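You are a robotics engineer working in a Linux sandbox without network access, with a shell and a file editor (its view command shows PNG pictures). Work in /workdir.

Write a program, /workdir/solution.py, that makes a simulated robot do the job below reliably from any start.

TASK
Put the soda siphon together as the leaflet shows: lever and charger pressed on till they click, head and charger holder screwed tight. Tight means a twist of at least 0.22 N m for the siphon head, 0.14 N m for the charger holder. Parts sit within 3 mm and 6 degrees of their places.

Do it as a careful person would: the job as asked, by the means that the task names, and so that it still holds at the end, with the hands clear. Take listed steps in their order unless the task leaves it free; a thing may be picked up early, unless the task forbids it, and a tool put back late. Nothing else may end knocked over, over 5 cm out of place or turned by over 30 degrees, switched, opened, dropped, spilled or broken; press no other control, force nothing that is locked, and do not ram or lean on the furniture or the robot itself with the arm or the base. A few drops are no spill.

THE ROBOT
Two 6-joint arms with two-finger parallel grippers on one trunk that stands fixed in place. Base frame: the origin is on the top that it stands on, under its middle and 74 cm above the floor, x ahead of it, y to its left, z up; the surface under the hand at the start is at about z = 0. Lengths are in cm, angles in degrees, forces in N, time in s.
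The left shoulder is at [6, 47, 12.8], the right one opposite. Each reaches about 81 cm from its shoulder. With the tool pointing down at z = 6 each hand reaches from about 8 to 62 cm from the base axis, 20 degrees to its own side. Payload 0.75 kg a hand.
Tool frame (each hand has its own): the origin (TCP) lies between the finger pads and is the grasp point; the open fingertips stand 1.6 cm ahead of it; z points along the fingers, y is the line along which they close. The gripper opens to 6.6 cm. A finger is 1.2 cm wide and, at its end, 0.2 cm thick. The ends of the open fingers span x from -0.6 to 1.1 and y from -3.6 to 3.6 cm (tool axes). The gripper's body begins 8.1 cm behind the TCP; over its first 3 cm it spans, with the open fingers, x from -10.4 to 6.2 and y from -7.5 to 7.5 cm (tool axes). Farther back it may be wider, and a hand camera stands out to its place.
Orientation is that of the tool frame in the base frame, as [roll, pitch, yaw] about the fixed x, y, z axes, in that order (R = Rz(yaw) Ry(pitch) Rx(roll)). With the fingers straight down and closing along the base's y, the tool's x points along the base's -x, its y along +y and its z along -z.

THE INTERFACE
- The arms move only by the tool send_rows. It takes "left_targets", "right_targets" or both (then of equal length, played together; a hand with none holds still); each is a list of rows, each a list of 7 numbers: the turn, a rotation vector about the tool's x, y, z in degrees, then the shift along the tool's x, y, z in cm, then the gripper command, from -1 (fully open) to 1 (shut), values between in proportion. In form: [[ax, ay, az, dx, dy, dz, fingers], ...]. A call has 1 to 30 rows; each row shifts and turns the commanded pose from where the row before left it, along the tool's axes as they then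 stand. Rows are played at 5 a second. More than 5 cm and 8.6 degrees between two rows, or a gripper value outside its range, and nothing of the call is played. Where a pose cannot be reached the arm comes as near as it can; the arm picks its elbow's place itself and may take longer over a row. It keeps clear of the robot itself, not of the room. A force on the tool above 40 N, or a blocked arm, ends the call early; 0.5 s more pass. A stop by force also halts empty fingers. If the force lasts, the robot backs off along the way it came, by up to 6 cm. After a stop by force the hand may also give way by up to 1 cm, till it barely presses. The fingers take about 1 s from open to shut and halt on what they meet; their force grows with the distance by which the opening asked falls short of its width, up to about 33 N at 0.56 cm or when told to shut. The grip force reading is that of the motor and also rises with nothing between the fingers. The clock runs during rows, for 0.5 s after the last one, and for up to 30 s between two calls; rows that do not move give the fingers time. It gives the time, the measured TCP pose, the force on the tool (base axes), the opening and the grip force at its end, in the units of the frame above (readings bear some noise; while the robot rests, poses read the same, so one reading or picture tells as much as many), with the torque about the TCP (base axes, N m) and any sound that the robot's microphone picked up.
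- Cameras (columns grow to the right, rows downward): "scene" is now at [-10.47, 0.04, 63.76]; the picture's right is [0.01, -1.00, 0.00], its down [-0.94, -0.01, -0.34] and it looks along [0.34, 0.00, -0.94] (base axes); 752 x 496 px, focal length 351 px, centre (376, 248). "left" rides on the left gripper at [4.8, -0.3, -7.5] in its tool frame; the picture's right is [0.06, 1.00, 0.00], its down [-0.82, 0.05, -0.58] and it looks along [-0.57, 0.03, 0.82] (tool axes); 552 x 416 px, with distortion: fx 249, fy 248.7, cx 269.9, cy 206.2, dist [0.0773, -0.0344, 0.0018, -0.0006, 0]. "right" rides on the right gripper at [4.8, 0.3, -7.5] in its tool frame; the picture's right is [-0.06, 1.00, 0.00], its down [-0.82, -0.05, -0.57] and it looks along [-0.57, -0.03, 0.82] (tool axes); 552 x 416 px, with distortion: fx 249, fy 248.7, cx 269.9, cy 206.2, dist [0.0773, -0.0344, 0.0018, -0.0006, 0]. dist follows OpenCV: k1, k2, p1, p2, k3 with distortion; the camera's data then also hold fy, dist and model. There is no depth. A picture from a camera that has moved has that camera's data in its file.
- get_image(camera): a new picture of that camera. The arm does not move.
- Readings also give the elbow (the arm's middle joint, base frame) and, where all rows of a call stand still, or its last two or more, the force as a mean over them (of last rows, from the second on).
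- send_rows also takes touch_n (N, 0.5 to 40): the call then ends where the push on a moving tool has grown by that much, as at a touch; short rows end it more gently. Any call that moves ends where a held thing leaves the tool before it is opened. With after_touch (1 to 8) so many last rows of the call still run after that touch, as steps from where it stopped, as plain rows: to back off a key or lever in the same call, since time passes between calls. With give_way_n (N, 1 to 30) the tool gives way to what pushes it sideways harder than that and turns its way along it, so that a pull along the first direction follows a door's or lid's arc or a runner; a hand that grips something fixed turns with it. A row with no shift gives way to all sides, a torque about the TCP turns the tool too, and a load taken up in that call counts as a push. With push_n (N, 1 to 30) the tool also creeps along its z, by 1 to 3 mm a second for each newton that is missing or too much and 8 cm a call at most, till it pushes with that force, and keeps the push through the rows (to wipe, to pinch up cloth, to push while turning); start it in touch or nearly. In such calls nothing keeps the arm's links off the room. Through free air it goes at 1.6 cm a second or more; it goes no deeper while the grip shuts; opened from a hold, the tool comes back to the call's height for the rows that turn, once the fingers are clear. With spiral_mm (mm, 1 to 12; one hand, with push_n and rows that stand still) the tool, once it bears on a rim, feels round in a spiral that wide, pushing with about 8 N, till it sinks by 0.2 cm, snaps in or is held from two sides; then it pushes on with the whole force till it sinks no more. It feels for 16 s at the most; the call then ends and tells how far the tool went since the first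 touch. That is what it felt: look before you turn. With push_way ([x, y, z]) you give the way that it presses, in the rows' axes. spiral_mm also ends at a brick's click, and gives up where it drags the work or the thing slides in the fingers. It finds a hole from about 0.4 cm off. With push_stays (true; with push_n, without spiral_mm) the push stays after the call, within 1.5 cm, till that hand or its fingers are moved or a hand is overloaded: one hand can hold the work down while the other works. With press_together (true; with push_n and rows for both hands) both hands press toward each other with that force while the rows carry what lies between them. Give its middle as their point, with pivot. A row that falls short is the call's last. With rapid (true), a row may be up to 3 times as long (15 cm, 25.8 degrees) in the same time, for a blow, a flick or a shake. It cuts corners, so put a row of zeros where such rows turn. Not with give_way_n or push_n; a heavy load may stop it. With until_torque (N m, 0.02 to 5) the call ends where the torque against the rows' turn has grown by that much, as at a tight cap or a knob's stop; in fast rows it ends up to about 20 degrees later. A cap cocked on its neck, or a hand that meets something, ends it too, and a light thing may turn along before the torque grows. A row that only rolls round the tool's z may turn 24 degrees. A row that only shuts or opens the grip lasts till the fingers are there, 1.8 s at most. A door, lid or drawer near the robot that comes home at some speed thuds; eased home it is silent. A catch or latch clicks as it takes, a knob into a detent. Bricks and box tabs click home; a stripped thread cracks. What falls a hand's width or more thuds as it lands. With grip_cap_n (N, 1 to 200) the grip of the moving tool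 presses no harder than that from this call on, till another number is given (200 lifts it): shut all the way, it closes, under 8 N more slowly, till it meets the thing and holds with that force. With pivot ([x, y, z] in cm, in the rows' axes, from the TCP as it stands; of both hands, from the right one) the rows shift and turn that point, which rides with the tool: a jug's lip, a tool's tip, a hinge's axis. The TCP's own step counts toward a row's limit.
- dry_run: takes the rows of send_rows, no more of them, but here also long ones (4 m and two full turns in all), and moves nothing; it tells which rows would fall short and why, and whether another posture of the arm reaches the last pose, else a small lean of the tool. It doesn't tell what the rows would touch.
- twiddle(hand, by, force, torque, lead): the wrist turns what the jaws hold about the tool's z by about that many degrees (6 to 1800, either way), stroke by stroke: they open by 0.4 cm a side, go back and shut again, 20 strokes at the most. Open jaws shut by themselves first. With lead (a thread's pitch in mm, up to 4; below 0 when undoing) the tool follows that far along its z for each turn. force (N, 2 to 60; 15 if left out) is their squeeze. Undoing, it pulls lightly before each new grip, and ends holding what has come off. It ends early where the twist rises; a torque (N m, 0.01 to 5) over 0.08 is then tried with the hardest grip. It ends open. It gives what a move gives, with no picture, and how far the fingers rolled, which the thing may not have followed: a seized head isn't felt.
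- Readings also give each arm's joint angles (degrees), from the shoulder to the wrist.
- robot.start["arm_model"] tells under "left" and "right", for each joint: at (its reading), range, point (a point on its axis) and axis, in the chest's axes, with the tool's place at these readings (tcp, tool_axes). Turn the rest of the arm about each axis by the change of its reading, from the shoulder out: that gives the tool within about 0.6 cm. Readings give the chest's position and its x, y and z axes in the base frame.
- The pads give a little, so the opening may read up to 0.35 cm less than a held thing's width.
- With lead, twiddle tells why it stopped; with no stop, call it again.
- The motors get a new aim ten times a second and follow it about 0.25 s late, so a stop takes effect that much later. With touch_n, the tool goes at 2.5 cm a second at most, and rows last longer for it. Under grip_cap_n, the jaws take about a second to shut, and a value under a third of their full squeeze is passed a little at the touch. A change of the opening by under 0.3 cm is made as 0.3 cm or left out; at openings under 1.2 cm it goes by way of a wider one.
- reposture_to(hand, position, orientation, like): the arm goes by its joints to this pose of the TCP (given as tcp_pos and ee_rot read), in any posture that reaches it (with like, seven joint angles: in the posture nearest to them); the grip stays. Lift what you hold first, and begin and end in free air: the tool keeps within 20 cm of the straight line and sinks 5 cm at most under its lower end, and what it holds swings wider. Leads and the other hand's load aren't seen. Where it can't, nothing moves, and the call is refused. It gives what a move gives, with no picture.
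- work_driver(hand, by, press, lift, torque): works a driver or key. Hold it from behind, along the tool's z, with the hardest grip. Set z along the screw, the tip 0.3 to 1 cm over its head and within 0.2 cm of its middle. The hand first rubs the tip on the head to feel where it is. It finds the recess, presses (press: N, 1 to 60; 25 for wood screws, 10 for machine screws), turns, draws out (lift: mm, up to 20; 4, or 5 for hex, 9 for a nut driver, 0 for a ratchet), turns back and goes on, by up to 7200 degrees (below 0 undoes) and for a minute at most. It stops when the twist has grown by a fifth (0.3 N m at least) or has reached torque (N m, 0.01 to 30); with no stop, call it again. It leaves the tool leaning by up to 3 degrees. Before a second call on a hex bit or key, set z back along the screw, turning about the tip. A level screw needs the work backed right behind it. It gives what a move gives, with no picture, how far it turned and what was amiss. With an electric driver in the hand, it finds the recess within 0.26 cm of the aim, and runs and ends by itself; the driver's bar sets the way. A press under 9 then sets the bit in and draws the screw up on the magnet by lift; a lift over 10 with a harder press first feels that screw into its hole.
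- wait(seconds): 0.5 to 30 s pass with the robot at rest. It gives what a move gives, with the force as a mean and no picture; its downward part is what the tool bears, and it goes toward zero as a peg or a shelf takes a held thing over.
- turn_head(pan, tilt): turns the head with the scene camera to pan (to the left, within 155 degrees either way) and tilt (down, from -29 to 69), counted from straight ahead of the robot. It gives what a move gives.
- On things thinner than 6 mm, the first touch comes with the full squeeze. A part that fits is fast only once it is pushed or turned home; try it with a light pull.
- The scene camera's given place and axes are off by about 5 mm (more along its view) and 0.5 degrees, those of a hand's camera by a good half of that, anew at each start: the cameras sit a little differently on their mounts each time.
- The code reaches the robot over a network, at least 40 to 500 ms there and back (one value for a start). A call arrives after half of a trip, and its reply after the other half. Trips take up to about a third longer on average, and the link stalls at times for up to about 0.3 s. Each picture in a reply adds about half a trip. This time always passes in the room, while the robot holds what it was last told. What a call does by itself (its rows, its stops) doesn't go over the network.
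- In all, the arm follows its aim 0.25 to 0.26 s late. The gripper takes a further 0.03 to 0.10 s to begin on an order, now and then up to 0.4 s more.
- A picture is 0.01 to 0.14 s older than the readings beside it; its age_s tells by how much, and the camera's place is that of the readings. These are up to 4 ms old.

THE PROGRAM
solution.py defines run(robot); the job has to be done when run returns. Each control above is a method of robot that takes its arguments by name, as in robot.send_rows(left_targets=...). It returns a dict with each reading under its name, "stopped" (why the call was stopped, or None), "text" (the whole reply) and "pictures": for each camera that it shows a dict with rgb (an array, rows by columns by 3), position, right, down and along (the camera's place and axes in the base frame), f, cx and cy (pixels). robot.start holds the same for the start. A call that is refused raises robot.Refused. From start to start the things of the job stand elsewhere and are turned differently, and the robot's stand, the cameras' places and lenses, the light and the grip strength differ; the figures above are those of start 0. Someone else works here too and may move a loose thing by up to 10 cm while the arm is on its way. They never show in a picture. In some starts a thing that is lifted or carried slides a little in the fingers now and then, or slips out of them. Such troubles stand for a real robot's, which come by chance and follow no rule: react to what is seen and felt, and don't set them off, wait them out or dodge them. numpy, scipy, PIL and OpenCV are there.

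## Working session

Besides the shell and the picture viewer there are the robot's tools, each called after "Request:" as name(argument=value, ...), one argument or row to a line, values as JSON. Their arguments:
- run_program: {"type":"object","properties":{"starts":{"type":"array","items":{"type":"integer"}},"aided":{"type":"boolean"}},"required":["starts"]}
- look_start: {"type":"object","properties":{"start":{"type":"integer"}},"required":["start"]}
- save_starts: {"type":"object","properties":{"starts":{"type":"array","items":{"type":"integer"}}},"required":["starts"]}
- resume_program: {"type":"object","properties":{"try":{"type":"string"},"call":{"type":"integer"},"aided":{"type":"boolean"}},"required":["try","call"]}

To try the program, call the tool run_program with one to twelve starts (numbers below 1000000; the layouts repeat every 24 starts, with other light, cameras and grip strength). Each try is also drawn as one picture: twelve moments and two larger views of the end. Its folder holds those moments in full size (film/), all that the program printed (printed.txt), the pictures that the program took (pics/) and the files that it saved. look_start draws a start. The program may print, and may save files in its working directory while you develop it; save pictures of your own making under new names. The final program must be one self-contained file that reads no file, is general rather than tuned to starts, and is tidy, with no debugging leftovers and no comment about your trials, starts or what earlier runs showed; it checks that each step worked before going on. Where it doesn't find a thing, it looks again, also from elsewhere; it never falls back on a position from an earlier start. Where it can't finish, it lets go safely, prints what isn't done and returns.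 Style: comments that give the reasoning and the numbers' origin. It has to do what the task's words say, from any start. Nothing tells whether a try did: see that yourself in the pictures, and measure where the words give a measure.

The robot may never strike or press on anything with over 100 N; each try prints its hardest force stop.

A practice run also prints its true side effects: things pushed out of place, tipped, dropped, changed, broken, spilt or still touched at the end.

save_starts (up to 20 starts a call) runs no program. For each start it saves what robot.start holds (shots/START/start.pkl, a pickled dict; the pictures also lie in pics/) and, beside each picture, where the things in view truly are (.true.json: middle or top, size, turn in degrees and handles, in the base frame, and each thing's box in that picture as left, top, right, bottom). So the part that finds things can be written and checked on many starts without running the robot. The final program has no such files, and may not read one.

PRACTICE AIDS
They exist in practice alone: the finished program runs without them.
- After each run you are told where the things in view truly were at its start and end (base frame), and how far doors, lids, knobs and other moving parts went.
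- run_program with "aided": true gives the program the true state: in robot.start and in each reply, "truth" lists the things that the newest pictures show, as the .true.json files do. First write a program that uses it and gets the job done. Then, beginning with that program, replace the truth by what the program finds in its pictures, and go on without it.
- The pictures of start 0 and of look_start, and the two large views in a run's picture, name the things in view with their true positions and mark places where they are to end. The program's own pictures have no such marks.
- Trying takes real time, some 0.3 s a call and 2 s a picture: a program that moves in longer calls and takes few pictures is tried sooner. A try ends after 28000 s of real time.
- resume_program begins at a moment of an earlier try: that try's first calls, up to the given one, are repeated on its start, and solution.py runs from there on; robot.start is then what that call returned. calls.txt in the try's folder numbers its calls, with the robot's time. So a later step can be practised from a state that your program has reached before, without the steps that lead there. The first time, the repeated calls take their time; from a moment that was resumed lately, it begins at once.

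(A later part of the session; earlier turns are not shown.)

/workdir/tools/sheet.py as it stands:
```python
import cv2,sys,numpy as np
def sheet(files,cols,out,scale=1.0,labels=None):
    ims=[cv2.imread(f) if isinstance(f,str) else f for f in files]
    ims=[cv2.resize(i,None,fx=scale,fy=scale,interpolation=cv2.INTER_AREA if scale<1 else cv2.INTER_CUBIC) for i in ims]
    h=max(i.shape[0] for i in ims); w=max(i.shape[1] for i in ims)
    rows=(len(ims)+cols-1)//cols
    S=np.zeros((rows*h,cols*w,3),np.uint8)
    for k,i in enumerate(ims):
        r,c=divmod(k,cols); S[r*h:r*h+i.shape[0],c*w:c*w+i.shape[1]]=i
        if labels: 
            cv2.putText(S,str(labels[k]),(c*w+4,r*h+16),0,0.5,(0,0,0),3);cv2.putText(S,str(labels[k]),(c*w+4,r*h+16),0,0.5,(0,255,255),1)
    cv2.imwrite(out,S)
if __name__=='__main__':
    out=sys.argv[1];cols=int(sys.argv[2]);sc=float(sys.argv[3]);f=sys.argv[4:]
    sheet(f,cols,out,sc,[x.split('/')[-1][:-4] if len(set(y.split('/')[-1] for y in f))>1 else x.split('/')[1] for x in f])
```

```bash
cd /workdir; cat tools/lg.sh; cat tools/pp.py | head -40; cat exp/dev.py; cat exp/m9.py; ls; ls runs 2>/dev/null | tail -15
```

```text
#!/bin/bash
# lg.sh run first last [all]
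f=/workdir/runs/$1/log.txt
if [ -n "$4" ]; then p="stops so far.*stops so far..$\|   review\|SAVE"; else p="   creep\|   twist\|   review\|SAVE\|TEXT"; fi
grep -v "^      \[" $f | awk -v a=${2:-0} -v b=${3:-99999} '$1>=a && $1<=b' | grep -v "$p" | sed 's/  */ /g; s/\[ /[/g; s/ \]/]/g; s/\b0\.\([0-9]\)/.\1/g' | cut -c1-170
"""usage: pp.py scale cols run:call[,call|a-b] ... -> view/p.png"""
import sys,pickle
sys.path.insert(0,'/workdir/tools')
from sheet import sheet
ims,labs=[],[]
for a in sys.argv[3:]:
    d,ks=a.split(':');base=int(d.split('@')[1]) if '@' in d else 0;d=d.split('@')[0];C=pickle.load(open(f'/workdir/runs/{d}/calls.pkl','rb'))
    for r in ks.split(','):
        for k in range(int(r.split('-')[0]),int(r.split('-')[-1])+1):
            if C[k-base][0]=='get_image':
                import cv2
                ims.append(cv2.resize(list(C[k-base][2]['pictures'].values())[0]['rgb'][...,::-1].copy(),(552,416)));labs.append(f'{d[-2:]}:{k}')
sheet(ims,int(sys.argv[2]),'/workdir/view/p.png',float(sys.argv[1]),labs)


import pickle, os, traceback
np.set_printoptions(precision=2, suppress=True, linewidth=200)
LOG, SHOWN, REC = [], [], []


def note(*a):
    with open("log.txt", "a") as f:
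        f.write(f"{len(REC[0].calls) + REC[0].base - 1 if REC else 0:3d} " + " ".join(f"{x:.2f}" if isinstance(x, float) else str(x) for x in a) + "\n")


def show(view, name, T, things=(), wanted=True, sz=200):
    if not wanted: return
    shape = SHAPES[name]
    held, view.held = view.held, [h for h in view.held if h[0] is not shape]
    P, u, n, l, p = view.outline(shape, T, things)
    view.held = held
    H, W = view.rgb.shape[:2]
    w = u if len(u) > 5 and name != "bottle" else view.project(apply(T, shape.mid[shape.mid[:, 2] > shape.mid[:, 2].max() - 3]))
    lo, hi = np.clip(w.min(0), 0, [W, H]), np.clip(w.max(0), 0, [W, H])
    c, k = (lo + hi) / 2, sz / ((hi - lo).max() * 1.3 + 30)
    A = np.array([[k, 0, sz / 2 - k * c[0]], [0, k, sz / 2 - k * c[1]]])
    im = cv2.warpAffine(view.rgb[..., ::-1], A, (sz, sz), flags=cv2.INTER_CUBIC)
    if len(u):
        off, sure = view.edges(u, n, p, 1.5)
        for q, g in zip(u @ A[:, :2].T + A[:, 2], sure * ramp(abs(off), 1.6, .6)):
            cv2.circle(im, tuple((q * 16).astype(int)), 12, (0, 255, 0) if g > .4 else (255, 0, 255), -1, cv2.LINE_AA, 4)
    label = f"{len(REC[0].calls) + REC[0].base - 1 if REC else 0} {name}"
    cv2.putText(im, label, (3, 13), 0, 0.45, (0, 0, 0), 3); cv2.putText(im, label, (3, 13), 0, 0.45, (0, 255, 255), 1)
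    SHOWN.append((int(label.split()[0]), cv2.imencode('.jpg', im)[1]))


class Rec:
    def __init__(s, robot):
        s._r = robot; s.start = robot.start; s.Refused = robot.Refused; s.calls = [0]; s.base = 0; REC[:] = [s]
        s.f = open('stream.pkl', 'wb'); pickle.dump(('start', {}, robot.start), s.f)

    def __getattr__(s, n):
        f = getattr(s._r, n)
        def g(**k):
            r = f(**k); s.calls.append(0); pickle.dump((n, k, r), s.f)
            odd = [l for l in r.get("text", "").split("\n") if l and not l.startswith(("time", "left", "right", "chest", "head pan", "picture"))]
            if odd and n != "get_image":
                note("TEXT", odd, [k for k in r if not k.startswith(("time", "left", "right", "chest", "head pan", "picture", "text", "stopped"))])
            return r
        return g

    def dump(s):
        s.f.close()
        with open('stream.pkl', 'rb') as f:
            pickle.dump([pickle.load(f) for _ in s.calls], open('calls.pkl', 'wb'))
        os.remove('stream.pkl')
        pickle.dump(SHOWN, open('shown.pkl', 'wb'))


def save(job, tag):
    n = len(REC[0].calls) + REC[0].base - 1
    note("SAVE", tag)
    state = {k: v for k, v in job.__dict__.items() if k not in ("robot", "arms")}
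    state = {k: ("ARM", v.hand) if isinstance(v, Arm) else v for k, v in state.items()}
    pickle.dump((n, state, [{k: tuple(v) if isinstance(v, Grip) else [a.load[1]] * bool(v) if k == "glimpses" and a.load else [] if k == "glimpses" else v for k, v in a.__dict__.items() if k not in ("robot", "other")} for a in job.arms]), open(f"state_{tag}.pkl", "wb"))


def load(robot, path, call=None):
    n, state, arms = pickle.load(open(path, "rb"))
    job = Job.__new__(Job)
    job.robot, job.arms = robot, tuple(Arm.__new__(Arm) for _ in arms)
    for a, d, o in zip(job.arms, arms, job.arms[::-1]):
        a.__dict__.update({'readings': 1, 'true_mount': d['mount'], 'snags': np.zeros((0, 6)), 'glimpses': [d['load'][1]] if d['load'] else [], **d}, robot=robot, other=o)
        a.grasp = a.grasp and Grip(*a.grasp)
    for a in job.arms: a.sounds = state.get("sounds", [])
    job.__dict__.update({k: job.arms[v[1] == "right"] if isinstance(v, tuple) and len(v) == 2 and isinstance(v[0], str) and v[0] == "ARM" else v for k, v in state.items()})
    robot.base = call or n
    if call:
        for a in job.arms:
            a.read(robot.start)
            a.aim, a.readings = a.felt_aim(), 1
    return job


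main = run


def run(robot):
    robot = Rec(robot)
    try:
        main(robot)
    except Exception:
        note(traceback.format_exc())
        print(traceback.format_exc()[-400:])
    finally:
        robot.dump()


def main(robot):
    job = load(robot, "/workdir/runs/043_start130/state_11_0.pkl")

    def insert(arm, name, goal):
        side = unit(arm.tool[:3, 1] * (1, 1, 0)); axes = np.array([np.cross(side, Z), side])
        for a, b in [(0, y) for y in (0, .08, .16, .24, .32, .42, .55, .7, -.08, -.16, -.24, -.32, -.42, -.55, -.7)] + [(x, 0) for x in (.1, .2, .3, .45, -.1, -.2, -.3, -.45)]:
            shift = np.array([a, b]) @ axes
            arm.slide(pose(5.9 * Z + shift) @ goal @ inv(arm.load[1]))
            arm.approach(pose(3.7 * Z + shift) @ goal @ inv(arm.load[1]), -Z, 1.3, point=arm.load[1][:3, 3], step=0.15, force=1.0)
            off = (arm.tool @ arm.load[1] - goal)[:3, 3]
            note("MAP", a, b, axes @ off, off[2], arm.bearing(-Z))
            if b in (.7, -.7) or a in (.45, -.45):
                arm.slide(pose(7.1 * Z) @ goal @ inv(arm.load[1]), free=True)
                job.in_hand(arm)
        raise SystemError
    job.insert = insert
    job.place("neck tube")
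__pycache__
bak
exp
pics
runs
shots
solution.py
src
start0
tools
view
042_start126
042_start127
042_start128
042_start129
043_start130
043_start131
043_start132
043_start133
043_start134
043_start135
043_start136
043_start137
043_start138
043_start139
044_start130
```

```bash
cd /workdir; cat src/f_view.py; cat src/m_fasten.py
```

```text
# ---------------------------------------------------------------- pictures

def ramp(value, zero, one):
    return np.clip((value - zero) / (one - zero), 0, 1)


def sample(image, pixels):
    pixels = pixels.astype(np.float32)
    flat = pixels.reshape(-1, 2)
    flat = np.r_[flat, np.zeros((-len(flat) % 256, 2), np.float32)].reshape(-1, 256, 2)
    if not flat.size:
        return np.zeros(pixels.shape[:-1] + image.shape[2:], np.float32)
    out = cv2.remap(image, flat, None, cv2.INTER_LINEAR, borderMode=cv2.BORDER_REPLICATE)
    return out.reshape((-1,) + image.shape[2:])[:pixels.size // 2].reshape(pixels.shape[:-1] + image.shape[2:])


def given_pose(picture):
    axes = Rotation.from_matrix(np.array([picture["right"], picture["down"], picture["along"]]).T)
    return pose(picture["position"], axes.as_matrix())


class View:
    """A picture with its lens, its place (camera), and what of the robot was in the way when it was taken."""

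    def __init__(self, picture, arms=(), arm=None):
        self.rgb, self.given, self.arm = picture["rgb"], given_pose(picture), arm
        self.camera = self.given
        self.focal = np.array([picture["f"], picture.get("fy", picture["f"])])
        self.centre = np.array([picture["cx"], picture["cy"]]) - 0.5   # counted from the first pixel's middle
        self.lens = np.array(picture.get("dist", np.zeros(5)), float)
        self.tool = self.fingers = self.wood = None
        self.maps, self.held = {}, []   # held: shape and pose of a part in the fingers, which hides what is behind it
        if arm:
            # The camera's given place is a fresh reading of the arm.
            self.q = arm.q = refine(arm.q, self.camera @ inv(arm.mount), arm.hand)
            self.fingers = Shape(*(finger_shape(arm.width, side, 0.12) for side in (1, -1)), grain=9)
            self.locate()
        self.spheres = np.concatenate([np.zeros((0, 4))] + [a.spheres()[len(HAND) * (a is arm):] for a in arms]
                                      + [a.finger_spheres() for a in arms if a is not arm])

    def locate(self):
        self.tool, self.camera = self.arm.links(self.q)[6], self.arm.camera(self.q)

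    @property
    def eye(self):
        return self.camera[:3, 3]

    def project(self, points):
        local = (points - self.eye) @ self.camera[:3, :3]
        x, y = np.moveaxis(local[..., :2] / np.maximum(local[..., 2:], 0.01), -1, 0)
        k1, k2, p1, p2, k3 = self.lens
        rr = np.minimum(x * x + y * y, 2.6)  # the lens model holds only inside the picture
        radial = 1 + rr * (k1 + rr * (k2 + rr * k3))
        bent = [x * radial + 2 * p1 * x * y + p2 * (rr + 2 * x * x), y * radial + p1 * (rr + 2 * y * y) + 2 * p2 * x * y]
        return np.stack(bent, -1) * self.focal + self.centre

    def bearings(self, pixels):
        """Unit rays through these pixels, in the camera's axes."""
        flat = ((pixels - self.centre) / self.focal).reshape(-1, 1, 2)
        flat = cv2.undistortPointsIter(flat, np.eye(3), self.lens, None, None, (3, 30, 1e-9)).reshape(-1, 2)
        return unit(np.c_[flat, np.ones(len(flat))])

    def sees(self, points, things=()):
        """Which points are in the picture, and hidden neither by the robot nor by things (name, pose)."""
        pixels = self.project(points)
        seen = ((pixels > 3) & (pixels < np.array(self.rgb.shape[1::-1]) - 4)).all(1)
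        seen &= (points - self.eye) @ self.camera[:3, 2] > 1
        seen[seen] = ~blocked(STAND, self.spheres, self.eye, points[seen])
        screens = [(SHAPES[name], T) for name, T in things] + self.held + [(self.fingers, self.tool)] * bool(self.arm)
        for shape, T in screens:
            local, eye = apply(inv(T), points), apply(inv(T), self.eye)
            near = seen & (norm(np.cross(unit(local - eye), shape.centre - eye), axis=1) < shape.radius)
            if near.any():
                seen[near] = ~shape.hides(eye, local[near])
        return seen

    def table_colours(self):
        """Colours from the middle of the table, which is mostly bare wood."""
        points = np.mgrid[2:23, -32:33, 0:1].reshape(3, -1).T * 1.0
        return sample(self.rgb, self.project(points[self.sees(points)]))

    def paint(self, name):
        """How much each pixel looks like this paint (0 to 255). Colours are taken as log ratios to the bare wood,
        which cancels the camera's brightness and cast: a neutral surface has warm = -0.28 and yellow = -0.44."""
        if name not in self.maps:
            r, g, b = np.log((self.rgb + np.float32(8)) / (self.wood + 8).astype(np.float32)).transpose(2, 0, 1)
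            light, warm, yellow = g, r - g, g - b
            neutral = -warm - yellow
            self.maps[name] = np.uint8(255 * {
                "black": lambda: np.maximum(ramp((r + g) / 2, -0.6, -1.25) * ramp(abs(warm), 0.9, 0.6),
                                            0.8 / 255 * self.paint("grey")),  # its sheen
                "red": lambda: ramp(warm, 0.25, 0.7),
                "teal": lambda: ramp(warm, -0.4, -0.9),
                "gold": lambda: ramp(yellow - 2 * warm, 0.12, 0.5) * ramp(yellow, -0.05, 0.15) * ramp(light, -1.2, -0.6),
                "white": lambda: ramp(neutral, 0.25, 0.6) * ramp(light, -0.5, 0.0) * ramp(warm, -0.9, -0.6),
                "paper": lambda: ramp(neutral, 0.2, 0.45) * ramp(light, -0.4, 0.0),
                "pale": lambda: ramp(neutral, 0.1, 0.45) * ramp(light, -1.0, -0.5) * ramp(warm, -0.75, -0.45),
                "grey": lambda: ramp(neutral, 0.35, 0.8) * ramp(light, 0.15, -0.15) * ramp(light, -1.5, -1.0)
                * ramp(warm, -0.9, -0.6),
                "birch": lambda: ramp(light - warm, 0.05, 0.3) * ramp(neutral, 0.5, 0.35) * ramp(yellow, 0.35, 0.2),
                "wood": lambda: ramp(abs(warm), 0.16, 0.08) * ramp(abs(yellow - 0.08), 0.3, 0.2) * ramp(light, -0.9, -0.6),
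            }[name]())
        return self.maps[name]

    def amount(self, name, pixels):
        """How much of this paint there is at these pixels (0 to 1)."""
        return sample(self.paint(name), pixels) / np.float32(255)

    def outline(self, shape, T, things=()):
        """The shape's visible edges at pose T: points, pixels, outward normals, lengths in pixels, and paints."""
        mid, run, out, inner, outer = shape.outline(apply(inv(T), self.eye))
        flip = inner == "any"
        paints, out = np.where(flip, outer, inner), np.where(flip[:, None], -out, out)
        points = apply(T, mid)
        keep = (paints != "") & (paints != "any")
        keep[keep] = self.sees(points[keep], things)
        points, pixels = points[keep], self.project(points[keep])
        along = self.project(points + 0.1 * run[keep] @ T[:3, :3].T) - pixels
        normals = unit(along[:, ::-1] * (1, -1))
        normals *= np.sign((normals * (self.project(points + 0.02 * out[keep] @ T[:3, :3].T) - pixels)).sum(1))[:, None]
        return points, pixels, normals, np.minimum(10 * norm(along, axis=1), 6), paints[keep]

    def contrast(self, pixels, normals, paints, depth=1.5):
        """How much more of its paint lies just inside each edge than just outside (pixels: edges, ..., 2)."""
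        out = np.zeros(pixels.shape[:-1])
        step = depth * normals.reshape((-1,) + (1,) * (pixels.ndim - 2) + (2,))
        for name in set(paints):
            k = paints == name
            out[k] = self.amount(name, pixels[k] - step[k]) - self.amount(name, pixels[k] + step[k])
        return out

    def edges(self, pixels, normals, paints, reach):
        """Along each normal: how far off the likeliest true edge is, in pixels, and how sure that is (0 to 1)."""
        offsets = np.arange(-np.ceil(reach) - 1, np.ceil(reach) + 1.1, 0.5)
        line = pixels[:, None] + offsets[:, None] * normals[:, None]
        colours = sample(cv2.GaussianBlur(self.rgb.astype(np.float32), (0, 0), 0.6), line)
        slope = norm(colours[:, 2:] - colours[:, :-2], axis=2)
        before, here, after, offsets = slope[:, :-2], slope[:, 1:-1], slope[:, 2:], offsets[2:-2]
        sure = ramp(self.contrast(line[:, 2:-2], normals, paints), 0.03, 0.4) * ramp(here, 2, 9)
        merit = sure * np.sqrt(here) * (here >= before) * (here > after) * np.exp(-(offsets / reach) ** 2)
        i, k = np.arange(len(pixels)), merit.argmax(1)
        bulge = (before - after)[i, k] / np.minimum((before - 2 * here + after)[i, k], -1e-6)
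        return offsets[k] + 0.25 * np.clip(bulge, -1, 1), sure[i, k] * (merit[i, k] > 0)


def imagined(view, tool):
    """The view's outlook if the tool were at that pose."""
    other, step = copy.copy(view), tool @ inv(view.tool)
    other.tool, other.camera, other.held = tool, step @ view.camera, [(shape, step @ T) for shape, T in view.held]
    return other


TRIALS = np.r_[np.zeros((1, 6)), np.random.default_rng(0).normal(size=(1500, 6))]


def fit(shape, start, views, spread_, things=(), frame=None, trust=1.0):
    """The pose near start at which the shape's edges lie on those in the pictures, and the share that does.
    spread_ is how far it may have shifted and turned, along and about the axes of frame; trust weighs each view."""
    frame = pose(start[:3, 3]) if frame is None else frame
    pivot, axes, spread_ = frame[:3, 3], frame[:3, :3], np.array(spread_, float)
    x, found, total = np.zeros(6), 0.0, 0.0

    def moved():
        return frame @ pose(x[:3], rot(x[3:])) @ inv(frame) @ start

    def outlines():
        """Each view's edges, and how their pixels move with x."""
        for view in views:
            points, pixels, normals, length, paints = view.outline(shape, moved(), things)
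            if len(points) > 3:
                slope = np.stack([view.project(points + 0.01 * a) - pixels for a in np.eye(3)], -1) * 100
                lever = (points - pivot - axes @ x[:3])[:, None]
                flow = np.concatenate([slope @ axes, np.radians(np.cross(lever, slope) @ axes)], -1)
                yield view, pixels, normals, length, paints, flow

    for scale in (1, 0.3):  # first by trial, since the nearest edge need not be the right one
        steps = (scale * spread_ * TRIALS).astype(np.float32)
        merit = -0.5 * (((x + steps) / spread_) ** 2).sum(1)
        for view, pixels, normals, length, paints, flow in outlines():
            k = slice(None, None, len(pixels) // 50 + 1)
            tried = pixels[k, None] + steps @ flow[k].transpose(0, 2, 1)
            merit += 0.6 * trust * k.step * length[k] @ view.contrast(tried, normals[k], paints[k], 1 + scale)
        x = x + steps[merit.argmax()]
    # A seventh unknown is how far blur has moved all edges outward (some 0.4 px), which would pass for nearness.
    for span in (4, 2.5, 1.5, 1.5):
        H, pull, found, total = np.diag(np.r_[spread_, 0.4] ** -2), np.r_[-x / spread_ ** 2, 0], 0.0, 0.0
        for view, pixels, normals, length, paints, flow in outlines():
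            off, sure = view.edges(pixels, normals, paints, span)
            J = np.c_[np.einsum("ni,nij->nj", normals, flow), np.ones(len(off))]
            weight = trust * length * sure / (1 + (2 * off / span) ** 2) / span ** 2
            H += J.T @ (J * weight[:, None])
            pull += J.T @ (weight * off)
            found += (length * sure * ramp(abs(off), 1.6, 0.6)).sum()
            total += length.sum()
        x = x + np.linalg.solve(H, pull)[:6]
    return moved(), found / (total + 15)


def on_leaflet(across, up):
    return np.array([(x, 0.5 * s, 0.866 * s) for x in across for s in up])


def find_leaflet(view):
    """The leaflet's pose: the one that covers the most paper and has bare wood before it and on both sides."""
    zones = [(on_leaflet(np.linspace(-20, 20, 9), (1, 4, 9, 16)), 2), (on_leaflet((-22.5, -24), (0, 3, 6, 9)), -1),
             (on_leaflet((22.5, 24), (0, 3, 6, 9)), -1), (on_leaflet(np.linspace(-21, 21, 12), (-1, -2)) * (1, 2, 0), -1)]
    paper = cv2.blur(view.paint("paper").astype(np.float32) - view.paint("wood"), (5, 5))

    def merits(grid):
        T, total = pose(grid * (1, 1, 0), spin(Z, grid[:, 2])), 0
        for points, weight in zones:
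            pixels = view.project(apply(T, points))
            total += weight * (sample(paper, pixels) * ((pixels > 0) & (pixels < paper.shape[::-1])).all(-1)).mean(1)
        return total

    def best(grid):
        return grid[np.concatenate([merits(part) for part in np.array_split(grid, 20)]).argmax()]

    grid = np.mgrid[-40:51:2, -40:41:2, -180:180:6].reshape(3, -1).T * 1.0
    grid = grid[(spin(Z, grid[:, 2])[:, :2, 1] * grid[:, :2]).sum(1) > 4]  # it faces the robot
    for step in (0.7, 0.25):
        grid = best(grid) + np.mgrid[-4:5, -4:5, -4:5].reshape(3, -1).T * (step, step, 2.5 * step)
    x, y, yaw = best(grid)
    return fit(SHAPES["leaflet"], pose((x, y, 0), rot(yaw * Z)), [view], (1, 1, 0.01, 0.1, 0.1, 2))


# ---------------------------------------------------------------- making the parts fast

# How each part is met from straight above: the fingertips' height over its seat, the opening, and the turns of the hand
# that are allowed (on the head the fingers have to miss socket and spout). Last, the twist (N m, as read) to which it is
# screwed. The reading includes about 0.1 of the wrist's friction, so both end at about twice what is asked.
Top = namedtuple("Top", "height opening azimuths twist")
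TOPS = {
    "head": Top(1.7, 5.3, np.array([135, -45]), 0.56),
    "lever": Top(1.64, 0, np.arange(0, 360, 15), None),
    "charger": Top(4.3, 3.4, np.arange(0, 360, 15), None),
    "holder": Top(4.6, 4.2, np.arange(0, 360, 15), 0.36),
}
BITE = 0.2   # N m; a thread that runs free reads up to 0.14
ROLL = np.eye(6)[5]


class Fastener(Placer):
    def tops(self, name):
        """The tool's poses on the part from straight above. For screwing, the wrist's axis is the part's."""
        top, seat = TOPS[name], self.things[name] if name == "head" else seat_of(name, self.things)
        return seat @ pose(top.height * Z, aimed(top.azimuths, 0)) @ pose((0 if top.twist else -PAD_X, 0, -TIP))

    def reach_down(self, arm, name, margin=2.0):
        """Bring the hand down onto the part and, unless it is shut, take hold. Tell how far it can turn clockwise."""
        top, tools, loose = TOPS[name], self.tops(name), self.around("bottle", self.things)
        starts, costs = postures(arm, from_above(tools, 4), loose, opening=top.opening)
        turns, room = np.arange(0.0, 345, 5), np.zeros(len(tools))
        for k in np.nonzero(costs < np.inf)[0] if top.twist else ():
            q = arm.joints(tools[k], np.sign(starts[k, 4])) - SIDE[arm.hand] * turns[:, None] * ROLL
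            room[k] = 5 * np.argmin(in_range(q) & (arm.clearance(q, loose, opening=top.opening) > 0.5)) - 5
        # For a press, the camera should look across the line from the head's axis to the socket, to see both.
        k = (costs + (-room if top.twist else abs(np.cos(np.radians(top.azimuths))))).argmin()
        note("reach down", name, arm.hand, costs[k], room[k], starts[k])
        if costs[k] == np.inf:
            self.let_go()
            raise Setback(f"the {name} cannot be reached from above")
        arm.opening = top.opening
        arm.travel(starts[k], self.things, margin=margin)
        self.confirm("bottle", [self.look(arm)], 0.3)
        short = arm.approach(self.tops(name)[k], -Z, 0.9)
        note("short", short, arm.tool[:3, 3], self.things["head"][:3, 3])
        if short > 0.6:
            self.missing["bottle"] = self.things["bottle"]
            raise Setback(f"the fingers met something on their way to the {name}")
        if top.opening:
            arm.grip(0, grip_cap_n=200)
            note("grip", name, arm.width, arm.reply[arm.hand + "_grasp_force"])
            if not holds(arm, GRIPS[name].width):
                self.lose(name)
                raise Setback(f"the fingers do not find the {name} on its seat")
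        return room[k]

    def leave(self, arm, name):
        """Ease off, open, and rise."""
        arm.push(0 * Z, rows=4, hold=0)
        arm.grip(TOPS[name].opening)
        arm.slide(pose(4 * Z) @ arm.tool)

    def stroke(self, arm, name, room, twists):
        """Turn the held part clockwise by up to room: briskly while it runs free, in small steps once it bites. twists
        collects the readings. Pads that slip roll off the part in the end, so a dozen steps under load end the stroke."""
        way, start, loaded = -SIDE[arm.hand], arm.q[5], 0
        arm.push(-3 * Z, hold=0)
        while (rest := room - way * (arm.aim[5] - start)) > 1.5 and loaded < 12 and twists[-1] < TOPS[name].twist:
            if max(twists[-6:]) > BITE:
                arm.play([arm.aim + 1.5 * way * ROLL])
            else:   # the head's twist grows by 0.07 N m a degree, and a stop comes 0.25 s late: 4 degrees a row at most
                count = int(min(rest, 108) / 4) + 1
                arm.play(arm.aim + np.outer(np.arange(1, count + 1) / count, min(rest, 108) * way * ROLL), until_torque=0.15)
            twists.append(max(arm.reply[arm.hand + "_torque"][2], 1.01 * BITE if arm.reply["stopped"] else 0))
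            loaded += twists[-1] > BITE
            note("   twist", arm.q[5], twists[-1], arm.other.reply[arm.other.hand + "_torque"][2], arm.tool[:3, 3], arm.width)

    def screw(self, name):
        arm, twists, goal = self.steady(), [0.0], TOPS[name].twist
        for count in range(14):   # the head takes about seven strokes, the holder four
            room = self.reach_down(arm, name, 0.5 if count else 2)
            start = arm.tool
            self.stroke(arm, name, room, twists)
            self.things[name] = self.things[name] @ turn(gap(start, arm.tool)[5] * Z)
            # A weak grip may slip short of the goal. Three quarters of it are still more than is asked.
            if twists[-1] >= goal or sum(np.greater(twists, BITE)) > 30 and sorted(twists)[-3] > 0.75 * goal:
                self.fast.add(name)
            self.leave(arm, name)
            if name in self.fast:
                return self.park(arm)
        raise Setback(f"the {name} does not come tight")

    def listen(self):
        """A snap tells that the newest push fit has gone home, a pop that one has come off again."""
        for sound in self.sounds * ("head" in self.fast):
            if sound == "snap":
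                self.fast.add("charger" if "lever" in self.fast else "lever")
            else:
                self.fast.discard("charger" if "charger" in self.fast and "holder" not in self.fitted else "lever")
            for name in self.fast.intersection(self.fitted, ("lever", "charger")):
                self.things[name] = seat_of(name, self.things)
        self.sounds.clear()

    def press(self, name):
        """Press straight down, harder and harder, until it snaps. The lever is pressed with the shut fingertips: fingers
        that open from it would pull it off again."""
        arm = self.steady()
        self.reach_down(arm, name)
        start = arm.tool[2, 3]
        for force in range(6, 48, 2 + self.attempts):
            arm.push(-force * Z)
            note("   push", force, arm.bearing(-Z), arm.reply[arm.hand + "_force"], arm.tool[:3, 3], self.sounds)
            self.listen()
            if name in self.fast:
                break
            if arm.tool[2, 3] < start - 1.3:
                self.lose(name)
                raise Setback(f"the {name} is not on its seat")
        arm.push(-2 * Z, rows=5)
        self.leave(arm, name)
        self.listen()
        if name not in self.fast:
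            raise Setback(f"the {name} has not clicked")
        self.park(arm)
```

```bash
cd /workdir; export OMP_NUM_THREADS=1 OPENBLAS_NUM_THREADS=1; grep -n "STEP\|SETBACK" runs/043_start135/log.txt | head -20 | cut -c1-120; echo; tools/lg.sh 043_start135 50 135 | head -70
```

```text
31: 55 STEP place neck tube 128.30
69: 84 SETBACK the neck tube is not where it was
81: 95 STEP place neck tube 287.80
91:106 SETBACK the fingers missed the neck tube
104:121 STEP place dip tube 361.80
141:159 STEP place gasket 434.60
151:170 SETBACK the fingers missed the gasket
161:185 STEP place gasket 507.50
195:222 STEP place head 581.00
250:264 STEP screw head 679.10
364:416 STEP place lever 1073.40
397:462 SETBACK the lever is not seen on its seat
411:522 SETBACK the lever is nowhere to be seen
425:581 SETBACK the lever is nowhere to be seen
436:591 STEP place lever 1515.20
441:595 SETBACK the lever is not where it was
450:660 STEP place lever 1696.30
451:660 SETBACK no grasp brings the lever to the bottle
457:661 STEP place lever 1696.30
458:661 SETBACK no grasp brings the lever to the bottle

 53 mount .95 [-.13 .2 .16 -0. 0. -.04]
 54 find bottle .57 [.28 10.38 .07] [0. 0. 1.]
 54 find block .93 [.72 -20.42 .13] [0. -0. 1.]
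 54 find dip tube .82 [.71 -20.42 .63] [0. 0. 1.]
 54 find head .84 [14.91 27.14 0.] [0. -0. 1.]
 54 find holder .78 [-.11 35.19 1.4] [.54 -.84 -0.]
 54 find charger .83 [7.43 -14.97 1.02] [-.3 .95 0.]
 54 find lever .90 [13.38 13.33 -.01] [0. -0. 1.]
 54 find neck tube .90 [20.77 -6.95 .04] [-0. -0. 1.]
 54 find gasket .87 [8.5 10.99 -.02] [0. -0. 1.]
 54 sighted bottle .57 [0. .22 .02 -0. -0. 0.]
 54 sighted block .98 [.01 -.08 -.13 0. 0. -.02]
 54 sighted dip tube .84 [-.01 -.08 -.09 -0. -0. -0.]
 54 sighted head .87 [.03 .16 0. 0. -0. -.06]
 54 sighted holder .78 [.05 .15 -.03 0. 0. .1]
 54 sighted charger .84 [.04 -.05 -.07 0. 0. -.04]
 54 sighted lever .92 [.06 .15 -.02 0. 0. .06]
 54 sighted neck tube .91 [.05 -.05 -.04 0. -0. -0.]
 54 sighted gasket .94 [.06 .16 -.03 0. 0. 0.]
 55 STEP place neck tube 128.30
 55 outlook 
 55 move bottle 34.38 [12. -3.6 0.]
 55 take bottle .94 left [94.97 -.14 95.08 4.48 80.39 111.91] [.13 0. -.99] (0, 0, 14.5)
 57 sighted bottle .76 [-.05 -.05 .16 0. -0. 0.]
 59 sighted bottle .63 [-.01 -.01 0. 0. -0. 0.]
 59 sighted bottle .71 [.01 .01 -0. 0. -0. 0.]
 65 grip bottle 2.90 31.30
 68 in hand bottle .29 .30 .31 [-.04 -.11 .08 .17 -.07 .03] [-2.92 .02 -1.05 -.13 -12.65 -.04]
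 79 sighted bottle .91 [-.05 -.03 .18 0. -0. -0.]
 80 take neck tube 2.59 right [69.06 16.33 89.96 .08 72.93 53.97] [0. -0. -1.] (0, 0, 4.7)
 82 sighted neck tube .92 [.04 -.03 -.07 0. -0. 0.]
 84 sighted neck tube .00 [0. 0. 0. 0. 0. 0.]
 84 SETBACK the neck tube is not where it was
 95 find neck tube .56 [15.95 -8.72 .98] [-.96 -.27 .08]
 95 STEP place neck tube 287.80
 95 take neck tube 10.28 right [104.31 8.09 118.15 -38.97 58.46 -68.99] [-.79 -0. -.61] (0, 0, 4.7)
 98 sighted neck tube .45 [.33 .15 -.1 0. -0. -.3]
100 sighted neck tube .46 [-.15 -.06 .06 0. -0. -.19]
100 sighted neck tube .46 [-.45 -.12 .04 0. -0. .06]
106 grip neck tube 1.93 24.20
106 SETBACK the fingers missed the neck tube
121 retrace .51 [.1 0. -.2]
121 seated neck tube .49 [.03 -.05 -.19 .17 -.16 -0.]
121 STEP place dip tube 361.80
121 take dip tube 2.69 right [106.88 -22.06 114.07 -7.07 80.95 51.18] [-.16 0. -.99] (0, 0, 14.7)
123 sighted dip tube .71 [.02 -0. -.01 0. 0. 0.]
125 sighted dip tube .71 [.02 .02 -.05 -0. -0. -0.]
125 sighted dip tube .74 [0. .01 -.02 -0. -0. -0.]
131 grip dip tube .87 19.50
133 in hand dip tube .85 .82 .67 [-0. .07 .09 -.27 -.17 .02] [-.02 -.01 .16 .12 .36 .02]
135 in hand dip tube .79 .76 .77 [0. -.01 -.17 .01 .38 .03] [.02 -.01 -.1 .03 -.07 -.03]
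135 vantages [[.0, 2.5, .0], [.0, -2.5, .0]] [115.73 117.71]
```

```bash
cd /workdir; grep -n "STEP\|SETBACK" runs/043_start137/log.txt | head -12 | cut -c1-120; echo; tools/lg.sh 043_start137 56 230 | head -90
```

```text
31: 55 STEP place neck tube 121.20
110:130 SETBACK the neck tube does not go in
120:135 STEP place neck tube 314.30
173:189 STEP place dip tube 401.30
210:228 STEP place gasket 474.90
243:263 STEP place head 535.20
293:300 STEP screw head 610.00
397:447 STEP place lever 987.00
400:450 SETBACK the lever is not where it was
406:462 STEP place lever 1041.10
436:501 STEP press lever 1114.20
455:521 STEP place charger 1149.80

 58 sighted neck tube .68 [-.08 .22 -.21 0. -0. 0.]
 60 sighted neck tube .61 [-.08 .09 -.03 0. -0. 0.]
 60 sighted neck tube .63 [.01 .03 -.03 0. -0. 0.]
 66 grip neck tube 2.63 21.70
 68 in hand neck tube .51 .52 .52 [-.08 .02 -.04 -.12 -.02 .25] [0. 0. -.03 .09 -.28 .17]
 70 in hand neck tube .51 .51 .56 [.01 -.02 -.03 -.02 -.34 -.13] [-0. 0. -.03 -.11 -.83 -.03]
 70 vantages [[.0, 2.5, .0], [.0, -5.0, -2.5]] [225.42 190.94]
 72 in hand neck tube .51 .47 .54 [-0. -0. -0. -.05 -.22 .04] [-0. .01 -.03 -.15 -.56 0.]
 74 in hand neck tube .53 .57 .64 [0. -0. -.01 .06 .01 -.08] [.01 -0. -.04 .03 -.57 -.22]
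 75 sighted bottle .59 [.24 -.04 .12 0. 0. 0.]
 81 lowered neck tube [0. 0.] 4.34 [.09 -.06] [.38 .14 .18]
 88 lowered neck tube [-.04 -0.] 4.33 [.25 -.07] [.87 .41 -.03]
 95 lowered neck tube [-.06 .02] 4.28 [.07 -.03] [.71 .2 -.11]
102 lowered neck tube [.04 .06] 4.26 [.19 .05] [.28 .06 -.06]
109 lowered neck tube [.02 .06] 4.25 [.17 .06] [.68 .16 .19]
116 lowered neck tube [-.04 .1] 4.25 [.22 .04] [.52 .47 .32]
123 lowered neck tube [-.04 .1] 4.25 [.14 .07] [.33 .17 -.06]
130 lowered neck tube [-.08 -.1] 4.27 [.08 -.11] [.56 .05 .01]
130 SETBACK the neck tube does not go in
135 STEP place neck tube 314.30
137 in hand neck tube .46 .23 .55 [0. -0. 0. -.01 -.04 -.02] [.76 -.1 -1.44 .52 11.67 -.86]
137 vantages [[.0, 2.5, .0], [.0, -2.5, -2.5]] [212.6 224.47]
139 in hand neck tube .57 .57 .57 [-0. -0. -.01 .03 .05 -.09] [-0. -0. 0. -.01 .23 -.08]
141 in hand neck tube .57 .54 .56 [0. 0. 0. -.08 .01 .1] [0. .01 .01 -.19 .25 .07]
142 sighted bottle .79 [-.17 -.13 -0. 0. -0. -0.]
148 lowered neck tube [0. 0.] 4.47 [.27 -.04] [.89 .03 .02]
155 lowered neck tube [0. 0.] 4.40 [.18 0.] [1.02 -.12 .13]
162 lowered neck tube [-.02 0.] 4.41 [.17 -0.] [1.1 .07 -.11]
169 lowered neck tube [-.02 0.] 4.39 [.16 -.12] [1.08 -.56 -.01]
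179 lowered neck tube [-.02 0.] 3.42 [-.06 .16] [.63 -.29 .27]
180 in hand neck tube .44 .04 .14 [-0. 0. 0. -.01 .06 .04] [-.17 .01 -.58 -.38 5.73 .39]
183 lowered neck tube [-.01 0.] 1.56 [.27 -.02] [1.22 -.58 -0.]
187 seated neck tube .41 [.03 -.09 -.35 1.39 -.45 0.]
189 STEP place dip tube 401.30
189 take dip tube 9.81 right [81.35 33.48 48.62 3.93 66.31 -6.43] [-.5 0. -.87] (0, 0, 14.7)
192 sighted dip tube .68 [-.04 -.09 .01 0. -0. 0.]
194 sighted dip tube .58 [-.01 .06 -.02 0. 0. 0.]
194 sighted dip tube .63 [0. -.04 .02 0. 0. 0.]
200 grip dip tube .86 21.50
202 in hand dip tube .77 .77 .78 [.02 .09 .1 -.23 -.36 .13] [-.09 0. .1 -.01 -.31 .02]
204 in hand dip tube .73 .66 .64 [-.05 -.01 0. .03 -.22 -.02] [-.36 -.03 .24 .08 -1.47 -.04]
204 vantages [[-2.5, 5.0, -5.0], [-2.5, -5.0, -5.0]] [63.48 66.15]
206 in hand dip tube .78 .86 .84 [-.01 -.02 0. .06 -.01 -.04] [-.35 -.02 .23 .07 -1.45 -.04]
208 in hand dip tube .73 .55 .55 [-.04 0. .03 0. -.18 -.01] [-.43 -.04 .25 .13 -1.84 -.07]
209 sighted neck tube .45 [-.03 .14 .14 -0. 0. 0.]
218 lowered dip tube [0. 0.] 12.54 [.01 -.04] [.06 -.17 -.17]
219 in hand dip tube .72 .73 .71 [-0. -.02 -0. .03 -.02 -.01] [-.13 -.04 .08 .13 -.54 -.07]
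222 lowered dip tube [0. 0.] .19 [.01 .01] [-.04 -.13 -.05]
226 seated dip tube .58 [.01 .03 .01 .53 -.14 0.]
228 STEP place gasket 474.90
228 take gasket 1.63 right [84.3 8.76 109.66 -.91 59.55 87.1] [0. 0. -1.] (0, 0, .45)
230 sighted gasket .88 [-.06 -.04 .06 -0. -0. 0.]
```

```bash
cd /workdir; export OMP_NUM_THREADS=1 OPENBLAS_NUM_THREADS=1; python3 tools/pp.py 0.6 4 043_start137:57-74,137-187 043_start135:82-96; python3 -c "
import cv2;print(cv2.imread('view/p.png').shape)"
```

```text
(1250, 1324, 3)
```

View /workdir/view/p.png

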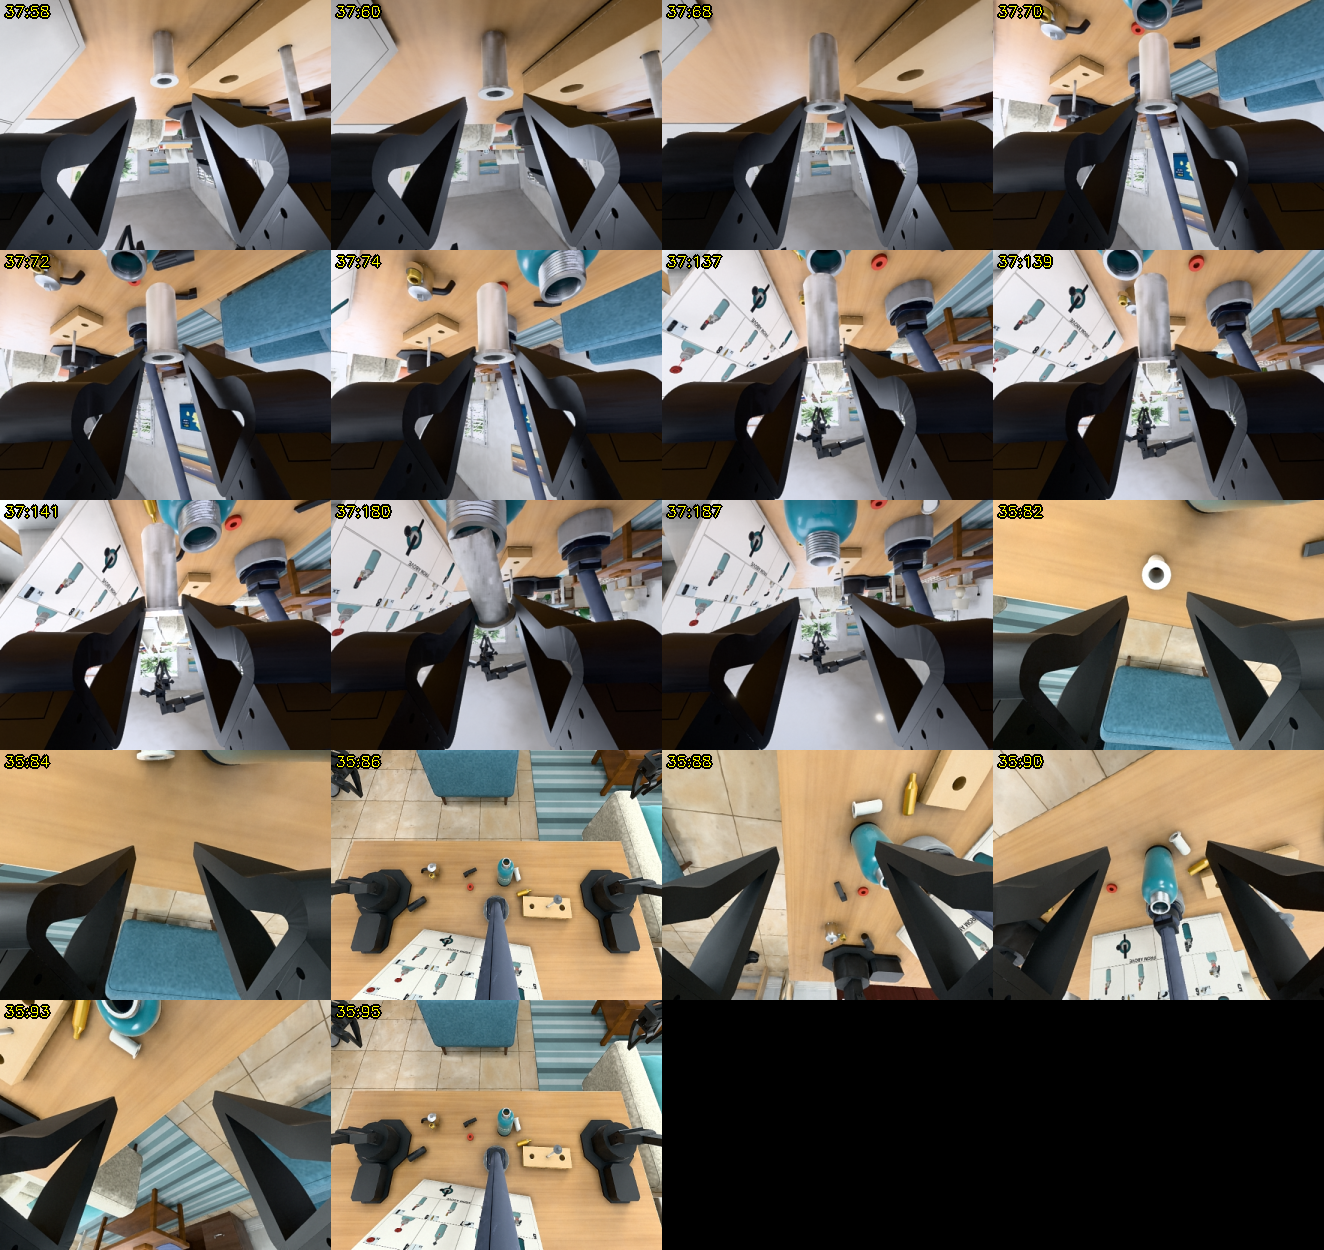

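```bash
cd /workdir; export OMP_NUM_THREADS=1 OPENBLAS_NUM_THREADS=1; grep -n "STEP\|SETBACK" runs/043_start130/log.txt | head -12 | cut -c1-120; echo; tools/lg.sh 044_start130 0 999 | grep "MAP\|in hand" | cut -c1-150; cat runs/043_start130/printed.txt | head; ls runs/043_start130
```

```text
31: 55 STEP place neck tube 127.20
101:117 STEP place dip tube 303.20
139:156 STEP place gasket 374.80
174:193 STEP place head 441.50
202:206 SETBACK the left arm was stopped: stopped in row 7 (left hand): the held thing left the tool; the commanded pose
210:269 SETBACK the head is nowhere to be seen
218:330 SETBACK the head is nowhere to be seen
226:391 SETBACK the head is nowhere to be seen
234:452 SETBACK the head is nowhere to be seen
242:513 SETBACK the head is nowhere to be seen
250:574 SETBACK the head is nowhere to be seen

 68 in hand bottle .89 .88 .89 [-.18 .01 -0. -.01 -.39 -0.] [-.05 .03 .02 -.1 -.17 .06]
 88 in hand neck tube .39 .40 .38 [-.14 .01 -.14 .56 -.87 .01] [.05 -.03 -.1 .47 -.23 0.]
 90 in hand neck tube .57 .65 .67 [.04 -.05 .02 .47 .18 -.01] [.01 -.03 -.03 .29 -.14 .02]
 92 in hand neck tube .61 .65 .66 [-.01 .01 -0. -.13 -.18 -0.] [-0. -.01 -.03 -.01 -.29 -.03]
 94 in hand neck tube .64 .72 .73 [-0. -0. 0. .05 -.03 -0.] [-0. -.02 -.01 .26 -.11 .03]
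109 MAP 0 0 [.05 .03] 3.71 .55
121 MAP 0 .08 [-.03 .09] 3.64 .45
133 MAP 0 .16 [.01 .18] 4.16 4.96
141 MAP 0 .24 [-.04 .17] 4.14 9.30
153 MAP 0 .32 [.01 .2] 4.17 6.31
161 MAP 0 .42 [.12 .35] 4.35 6.01
171 MAP 0 .55 [.08 .51] 4.36 5.31
181 MAP 0 .70 [.01 .68] 4.34 2.95
183 in hand neck tube .62 .56 .69 [-.01 .02 .01 -.25 .02 -0.] [-.03 .08 -.08 -.94 -.35 -.01]
196 MAP 0 -.08 [0. -.02] 3.75 .39
205 MAP 0 -.16 [-0. -.14] 3.76 .67
217 MAP 0 -.24 [-.01 -.24] 3.74 .86
227 MAP 0 -.32 [-.01 -.3] 4.14 4.03
234 MAP 0 -.42 [.03 -.47] 4.34 3.51
241 MAP 0 -.55 [-.02 -.55] 4.36 4.05
249 MAP 0 -.70 [-.03 -.67] 4.34 3.22
251 in hand neck tube .59 .65 .70 [-.04 .04 0. -.45 -.25 -.01] [-.02 .02 -.08 -.23 -.38 -.01]
264 MAP .10 0 [.13 .03] 3.68 .48
273 MAP .20 0 [.23 -.06] 4.09 9.81
283 MAP .30 0 [.31 -.01] 4.42 3.64
289 MAP .45 0 [.47 -.04] 4.45 10.97
291 in hand neck tube .53 .34 .71 [-.01 .02 -0. -.23 -.07 -0.] [-.16 .1 .05 -1.14 -3.15 -.08]
300 MAP -.10 0 [-.08 .03] 3.66 .86
311 MAP -.20 0 [-.18 .01] 4.23 3.82
323 MAP -.30 0 [-.22 .02] 4.21 4.97
331 MAP -.45 0 [-.45 0.] 4.43 4.92
333 in hand neck tube .64 .62 .60 [-.05 .01 -.01 -.08 -.6 -0.] [-.04 -0. -.04 .07 -.52 .02]
Setback: the left arm was stopped: stopped in row 7 (left hand): the held thing left the tool; the commanded pose is now the measured one
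Setback: the head is nowhere to be seen
Setback: the head is nowhere to be seen
Setback: the head is nowhere to be seen
Setback: the head is nowhere to be seen
Setback: the head is nowhere to be seen
Setback: the head is nowhere to be seen
Not done: place the head, screw the head, place the lever, press the lever, place the charger, press the charger, place the holder, screw the holder
calls.pkl
calls.txt
film
film.png
log.txt
pics
printed.txt
shown.pkl
solution.py
state_10_0.pkl
state_11_0.pkl
state_8_0.pkl
state_9_0.pkl
```

```bash
cd /workdir; export OMP_NUM_THREADS=1 OPENBLAS_NUM_THREADS=1; tools/lg.sh 043_start130 193 270 | cut -c1-150; python3 tools/pp.py 0.62 4 043_start130:195-222
```

```text
193 STEP place head 441.50
193 outlook 
193 take head 1.65 left [62.32 22.29 86.33 6.99 69.15 -77.] [-.13 -0. -.99] (-.14, .14, 2.2)
195 sighted head .79 [-.07 .04 .05 -0. -0. -.28]
197 sighted head .70 [0. -.03 .01 -0. -0. -.14]
197 sighted head .73 [.01 .04 .04 0. -0. .16]
203 grip head 3.95 32.90
205 in hand head .47 .46 .47 [-.15 .06 -.04 -.27 .59 -.35] [0. .02 .02 -.29 .13 -.14]
206 SETBACK the left arm was stopped: stopped in row 7 (left hand): the held thing left the tool; the commanded pose is now the measured one
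218 find head .24 [19.84 5.84 .06] [0. -0. 1.]
269 find head .00 False False
269 SETBACK the head is nowhere to be seen
```

View /workdir/view/p.png

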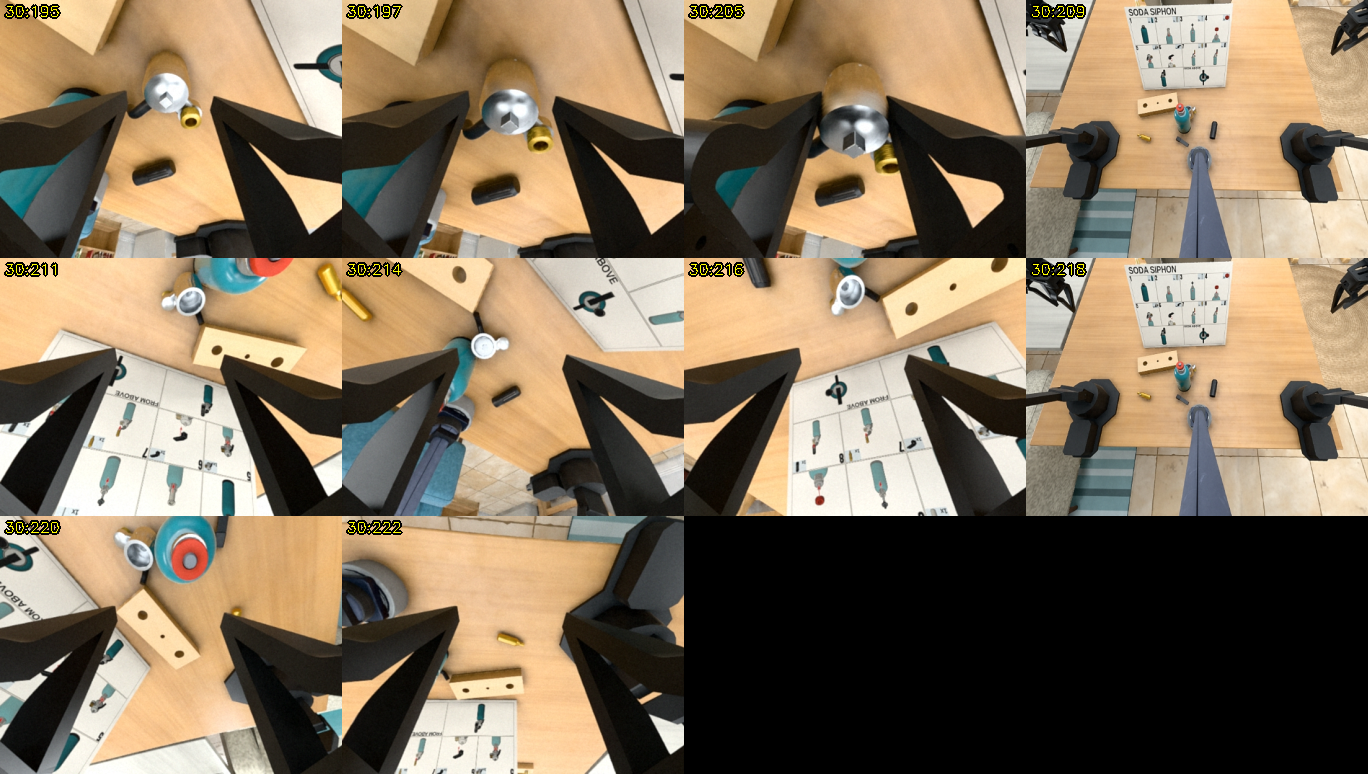

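```bash
cd /workdir; for r in 041 042 043; do for d in runs/${r}_*; do echo -n "$(basename $d | sed 's/_start/:/') "; grep "take neck" $d/log.txt | head -1 | sed 's/.*\] \[\(.*\)\] (.*/\1/' | awk '{printf "lean %s | ", $1}'; grep "lowered neck" $d/log.txt | head -9 | sed 's/.*neck tube *\[[^]]*\] \([0-9.]*\) .*/\1/' | tr '\n' ' '; echo; done; done
```

```text
041:16 lean 0. | 3.30 0.71 
041:17 lean -0.71 | 3.38 0.68 
041:19 lean -0. | 3.39 0.71 
041:20 lean 0. | 3.26 0.66 
041:22 lean 0. | 3.41 0.61 
041:23 lean -0. | 3.45 0.64 
041:42 lean -0. | 3.42 0.66 
041:45 lean 0. | 3.36 0.68 
041:59 lean 0. | 4.03 4.20 3.38 4.05 4.01 4.03 3.98 3.98 3.59 
041:61 lean -0. | 3.32 0.67 
042:120 lean 0.13 | 3.45 0.66 
042:121 lean 0. | 3.47 0.67 
042:122 lean 0. | 3.44 0.69 
042:123 lean -0. | 3.43 0.69 
042:124 lean -0.26 | 3.42 0.69 
042:125 lean 0. | 3.36 0.45 
042:126 lean 0.13 | 3.37 0.50 
042:127 lean -0. | 4.25 4.28 4.17 4.41 3.32 0.60 
042:128 lean -0. | 4.22 4.23 3.27 0.69 
042:129 lean 0. | 3.38 0.72 
043:130 lean -0. | 3.46 0.66 
043:131 lean -0. | 4.28 4.48 4.23 4.47 4.47 4.25 4.45 4.47 3.46 
043:132 lean -0.26 | 3.39 0.64 
043:133 lean -0. | 4.22 4.43 4.21 4.40 4.42 4.11 4.32 4.33 4.13 
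043:134 lean -0. | 3.45 0.63 
043:135 lean 0. | 
043:136 lean 0. | 4.20 3.42 0.65 
043:137 lean -0.71 | 4.34 4.33 4.28 4.26 4.25 4.25 4.25 4.27 4.47 
043:138 lean -0.38 | 4.25 4.18 4.31 4.35 4.32 4.38 4.32 4.31 4.44 
043:139 lean 0.13 | 4.27 3.42 0.61 
```

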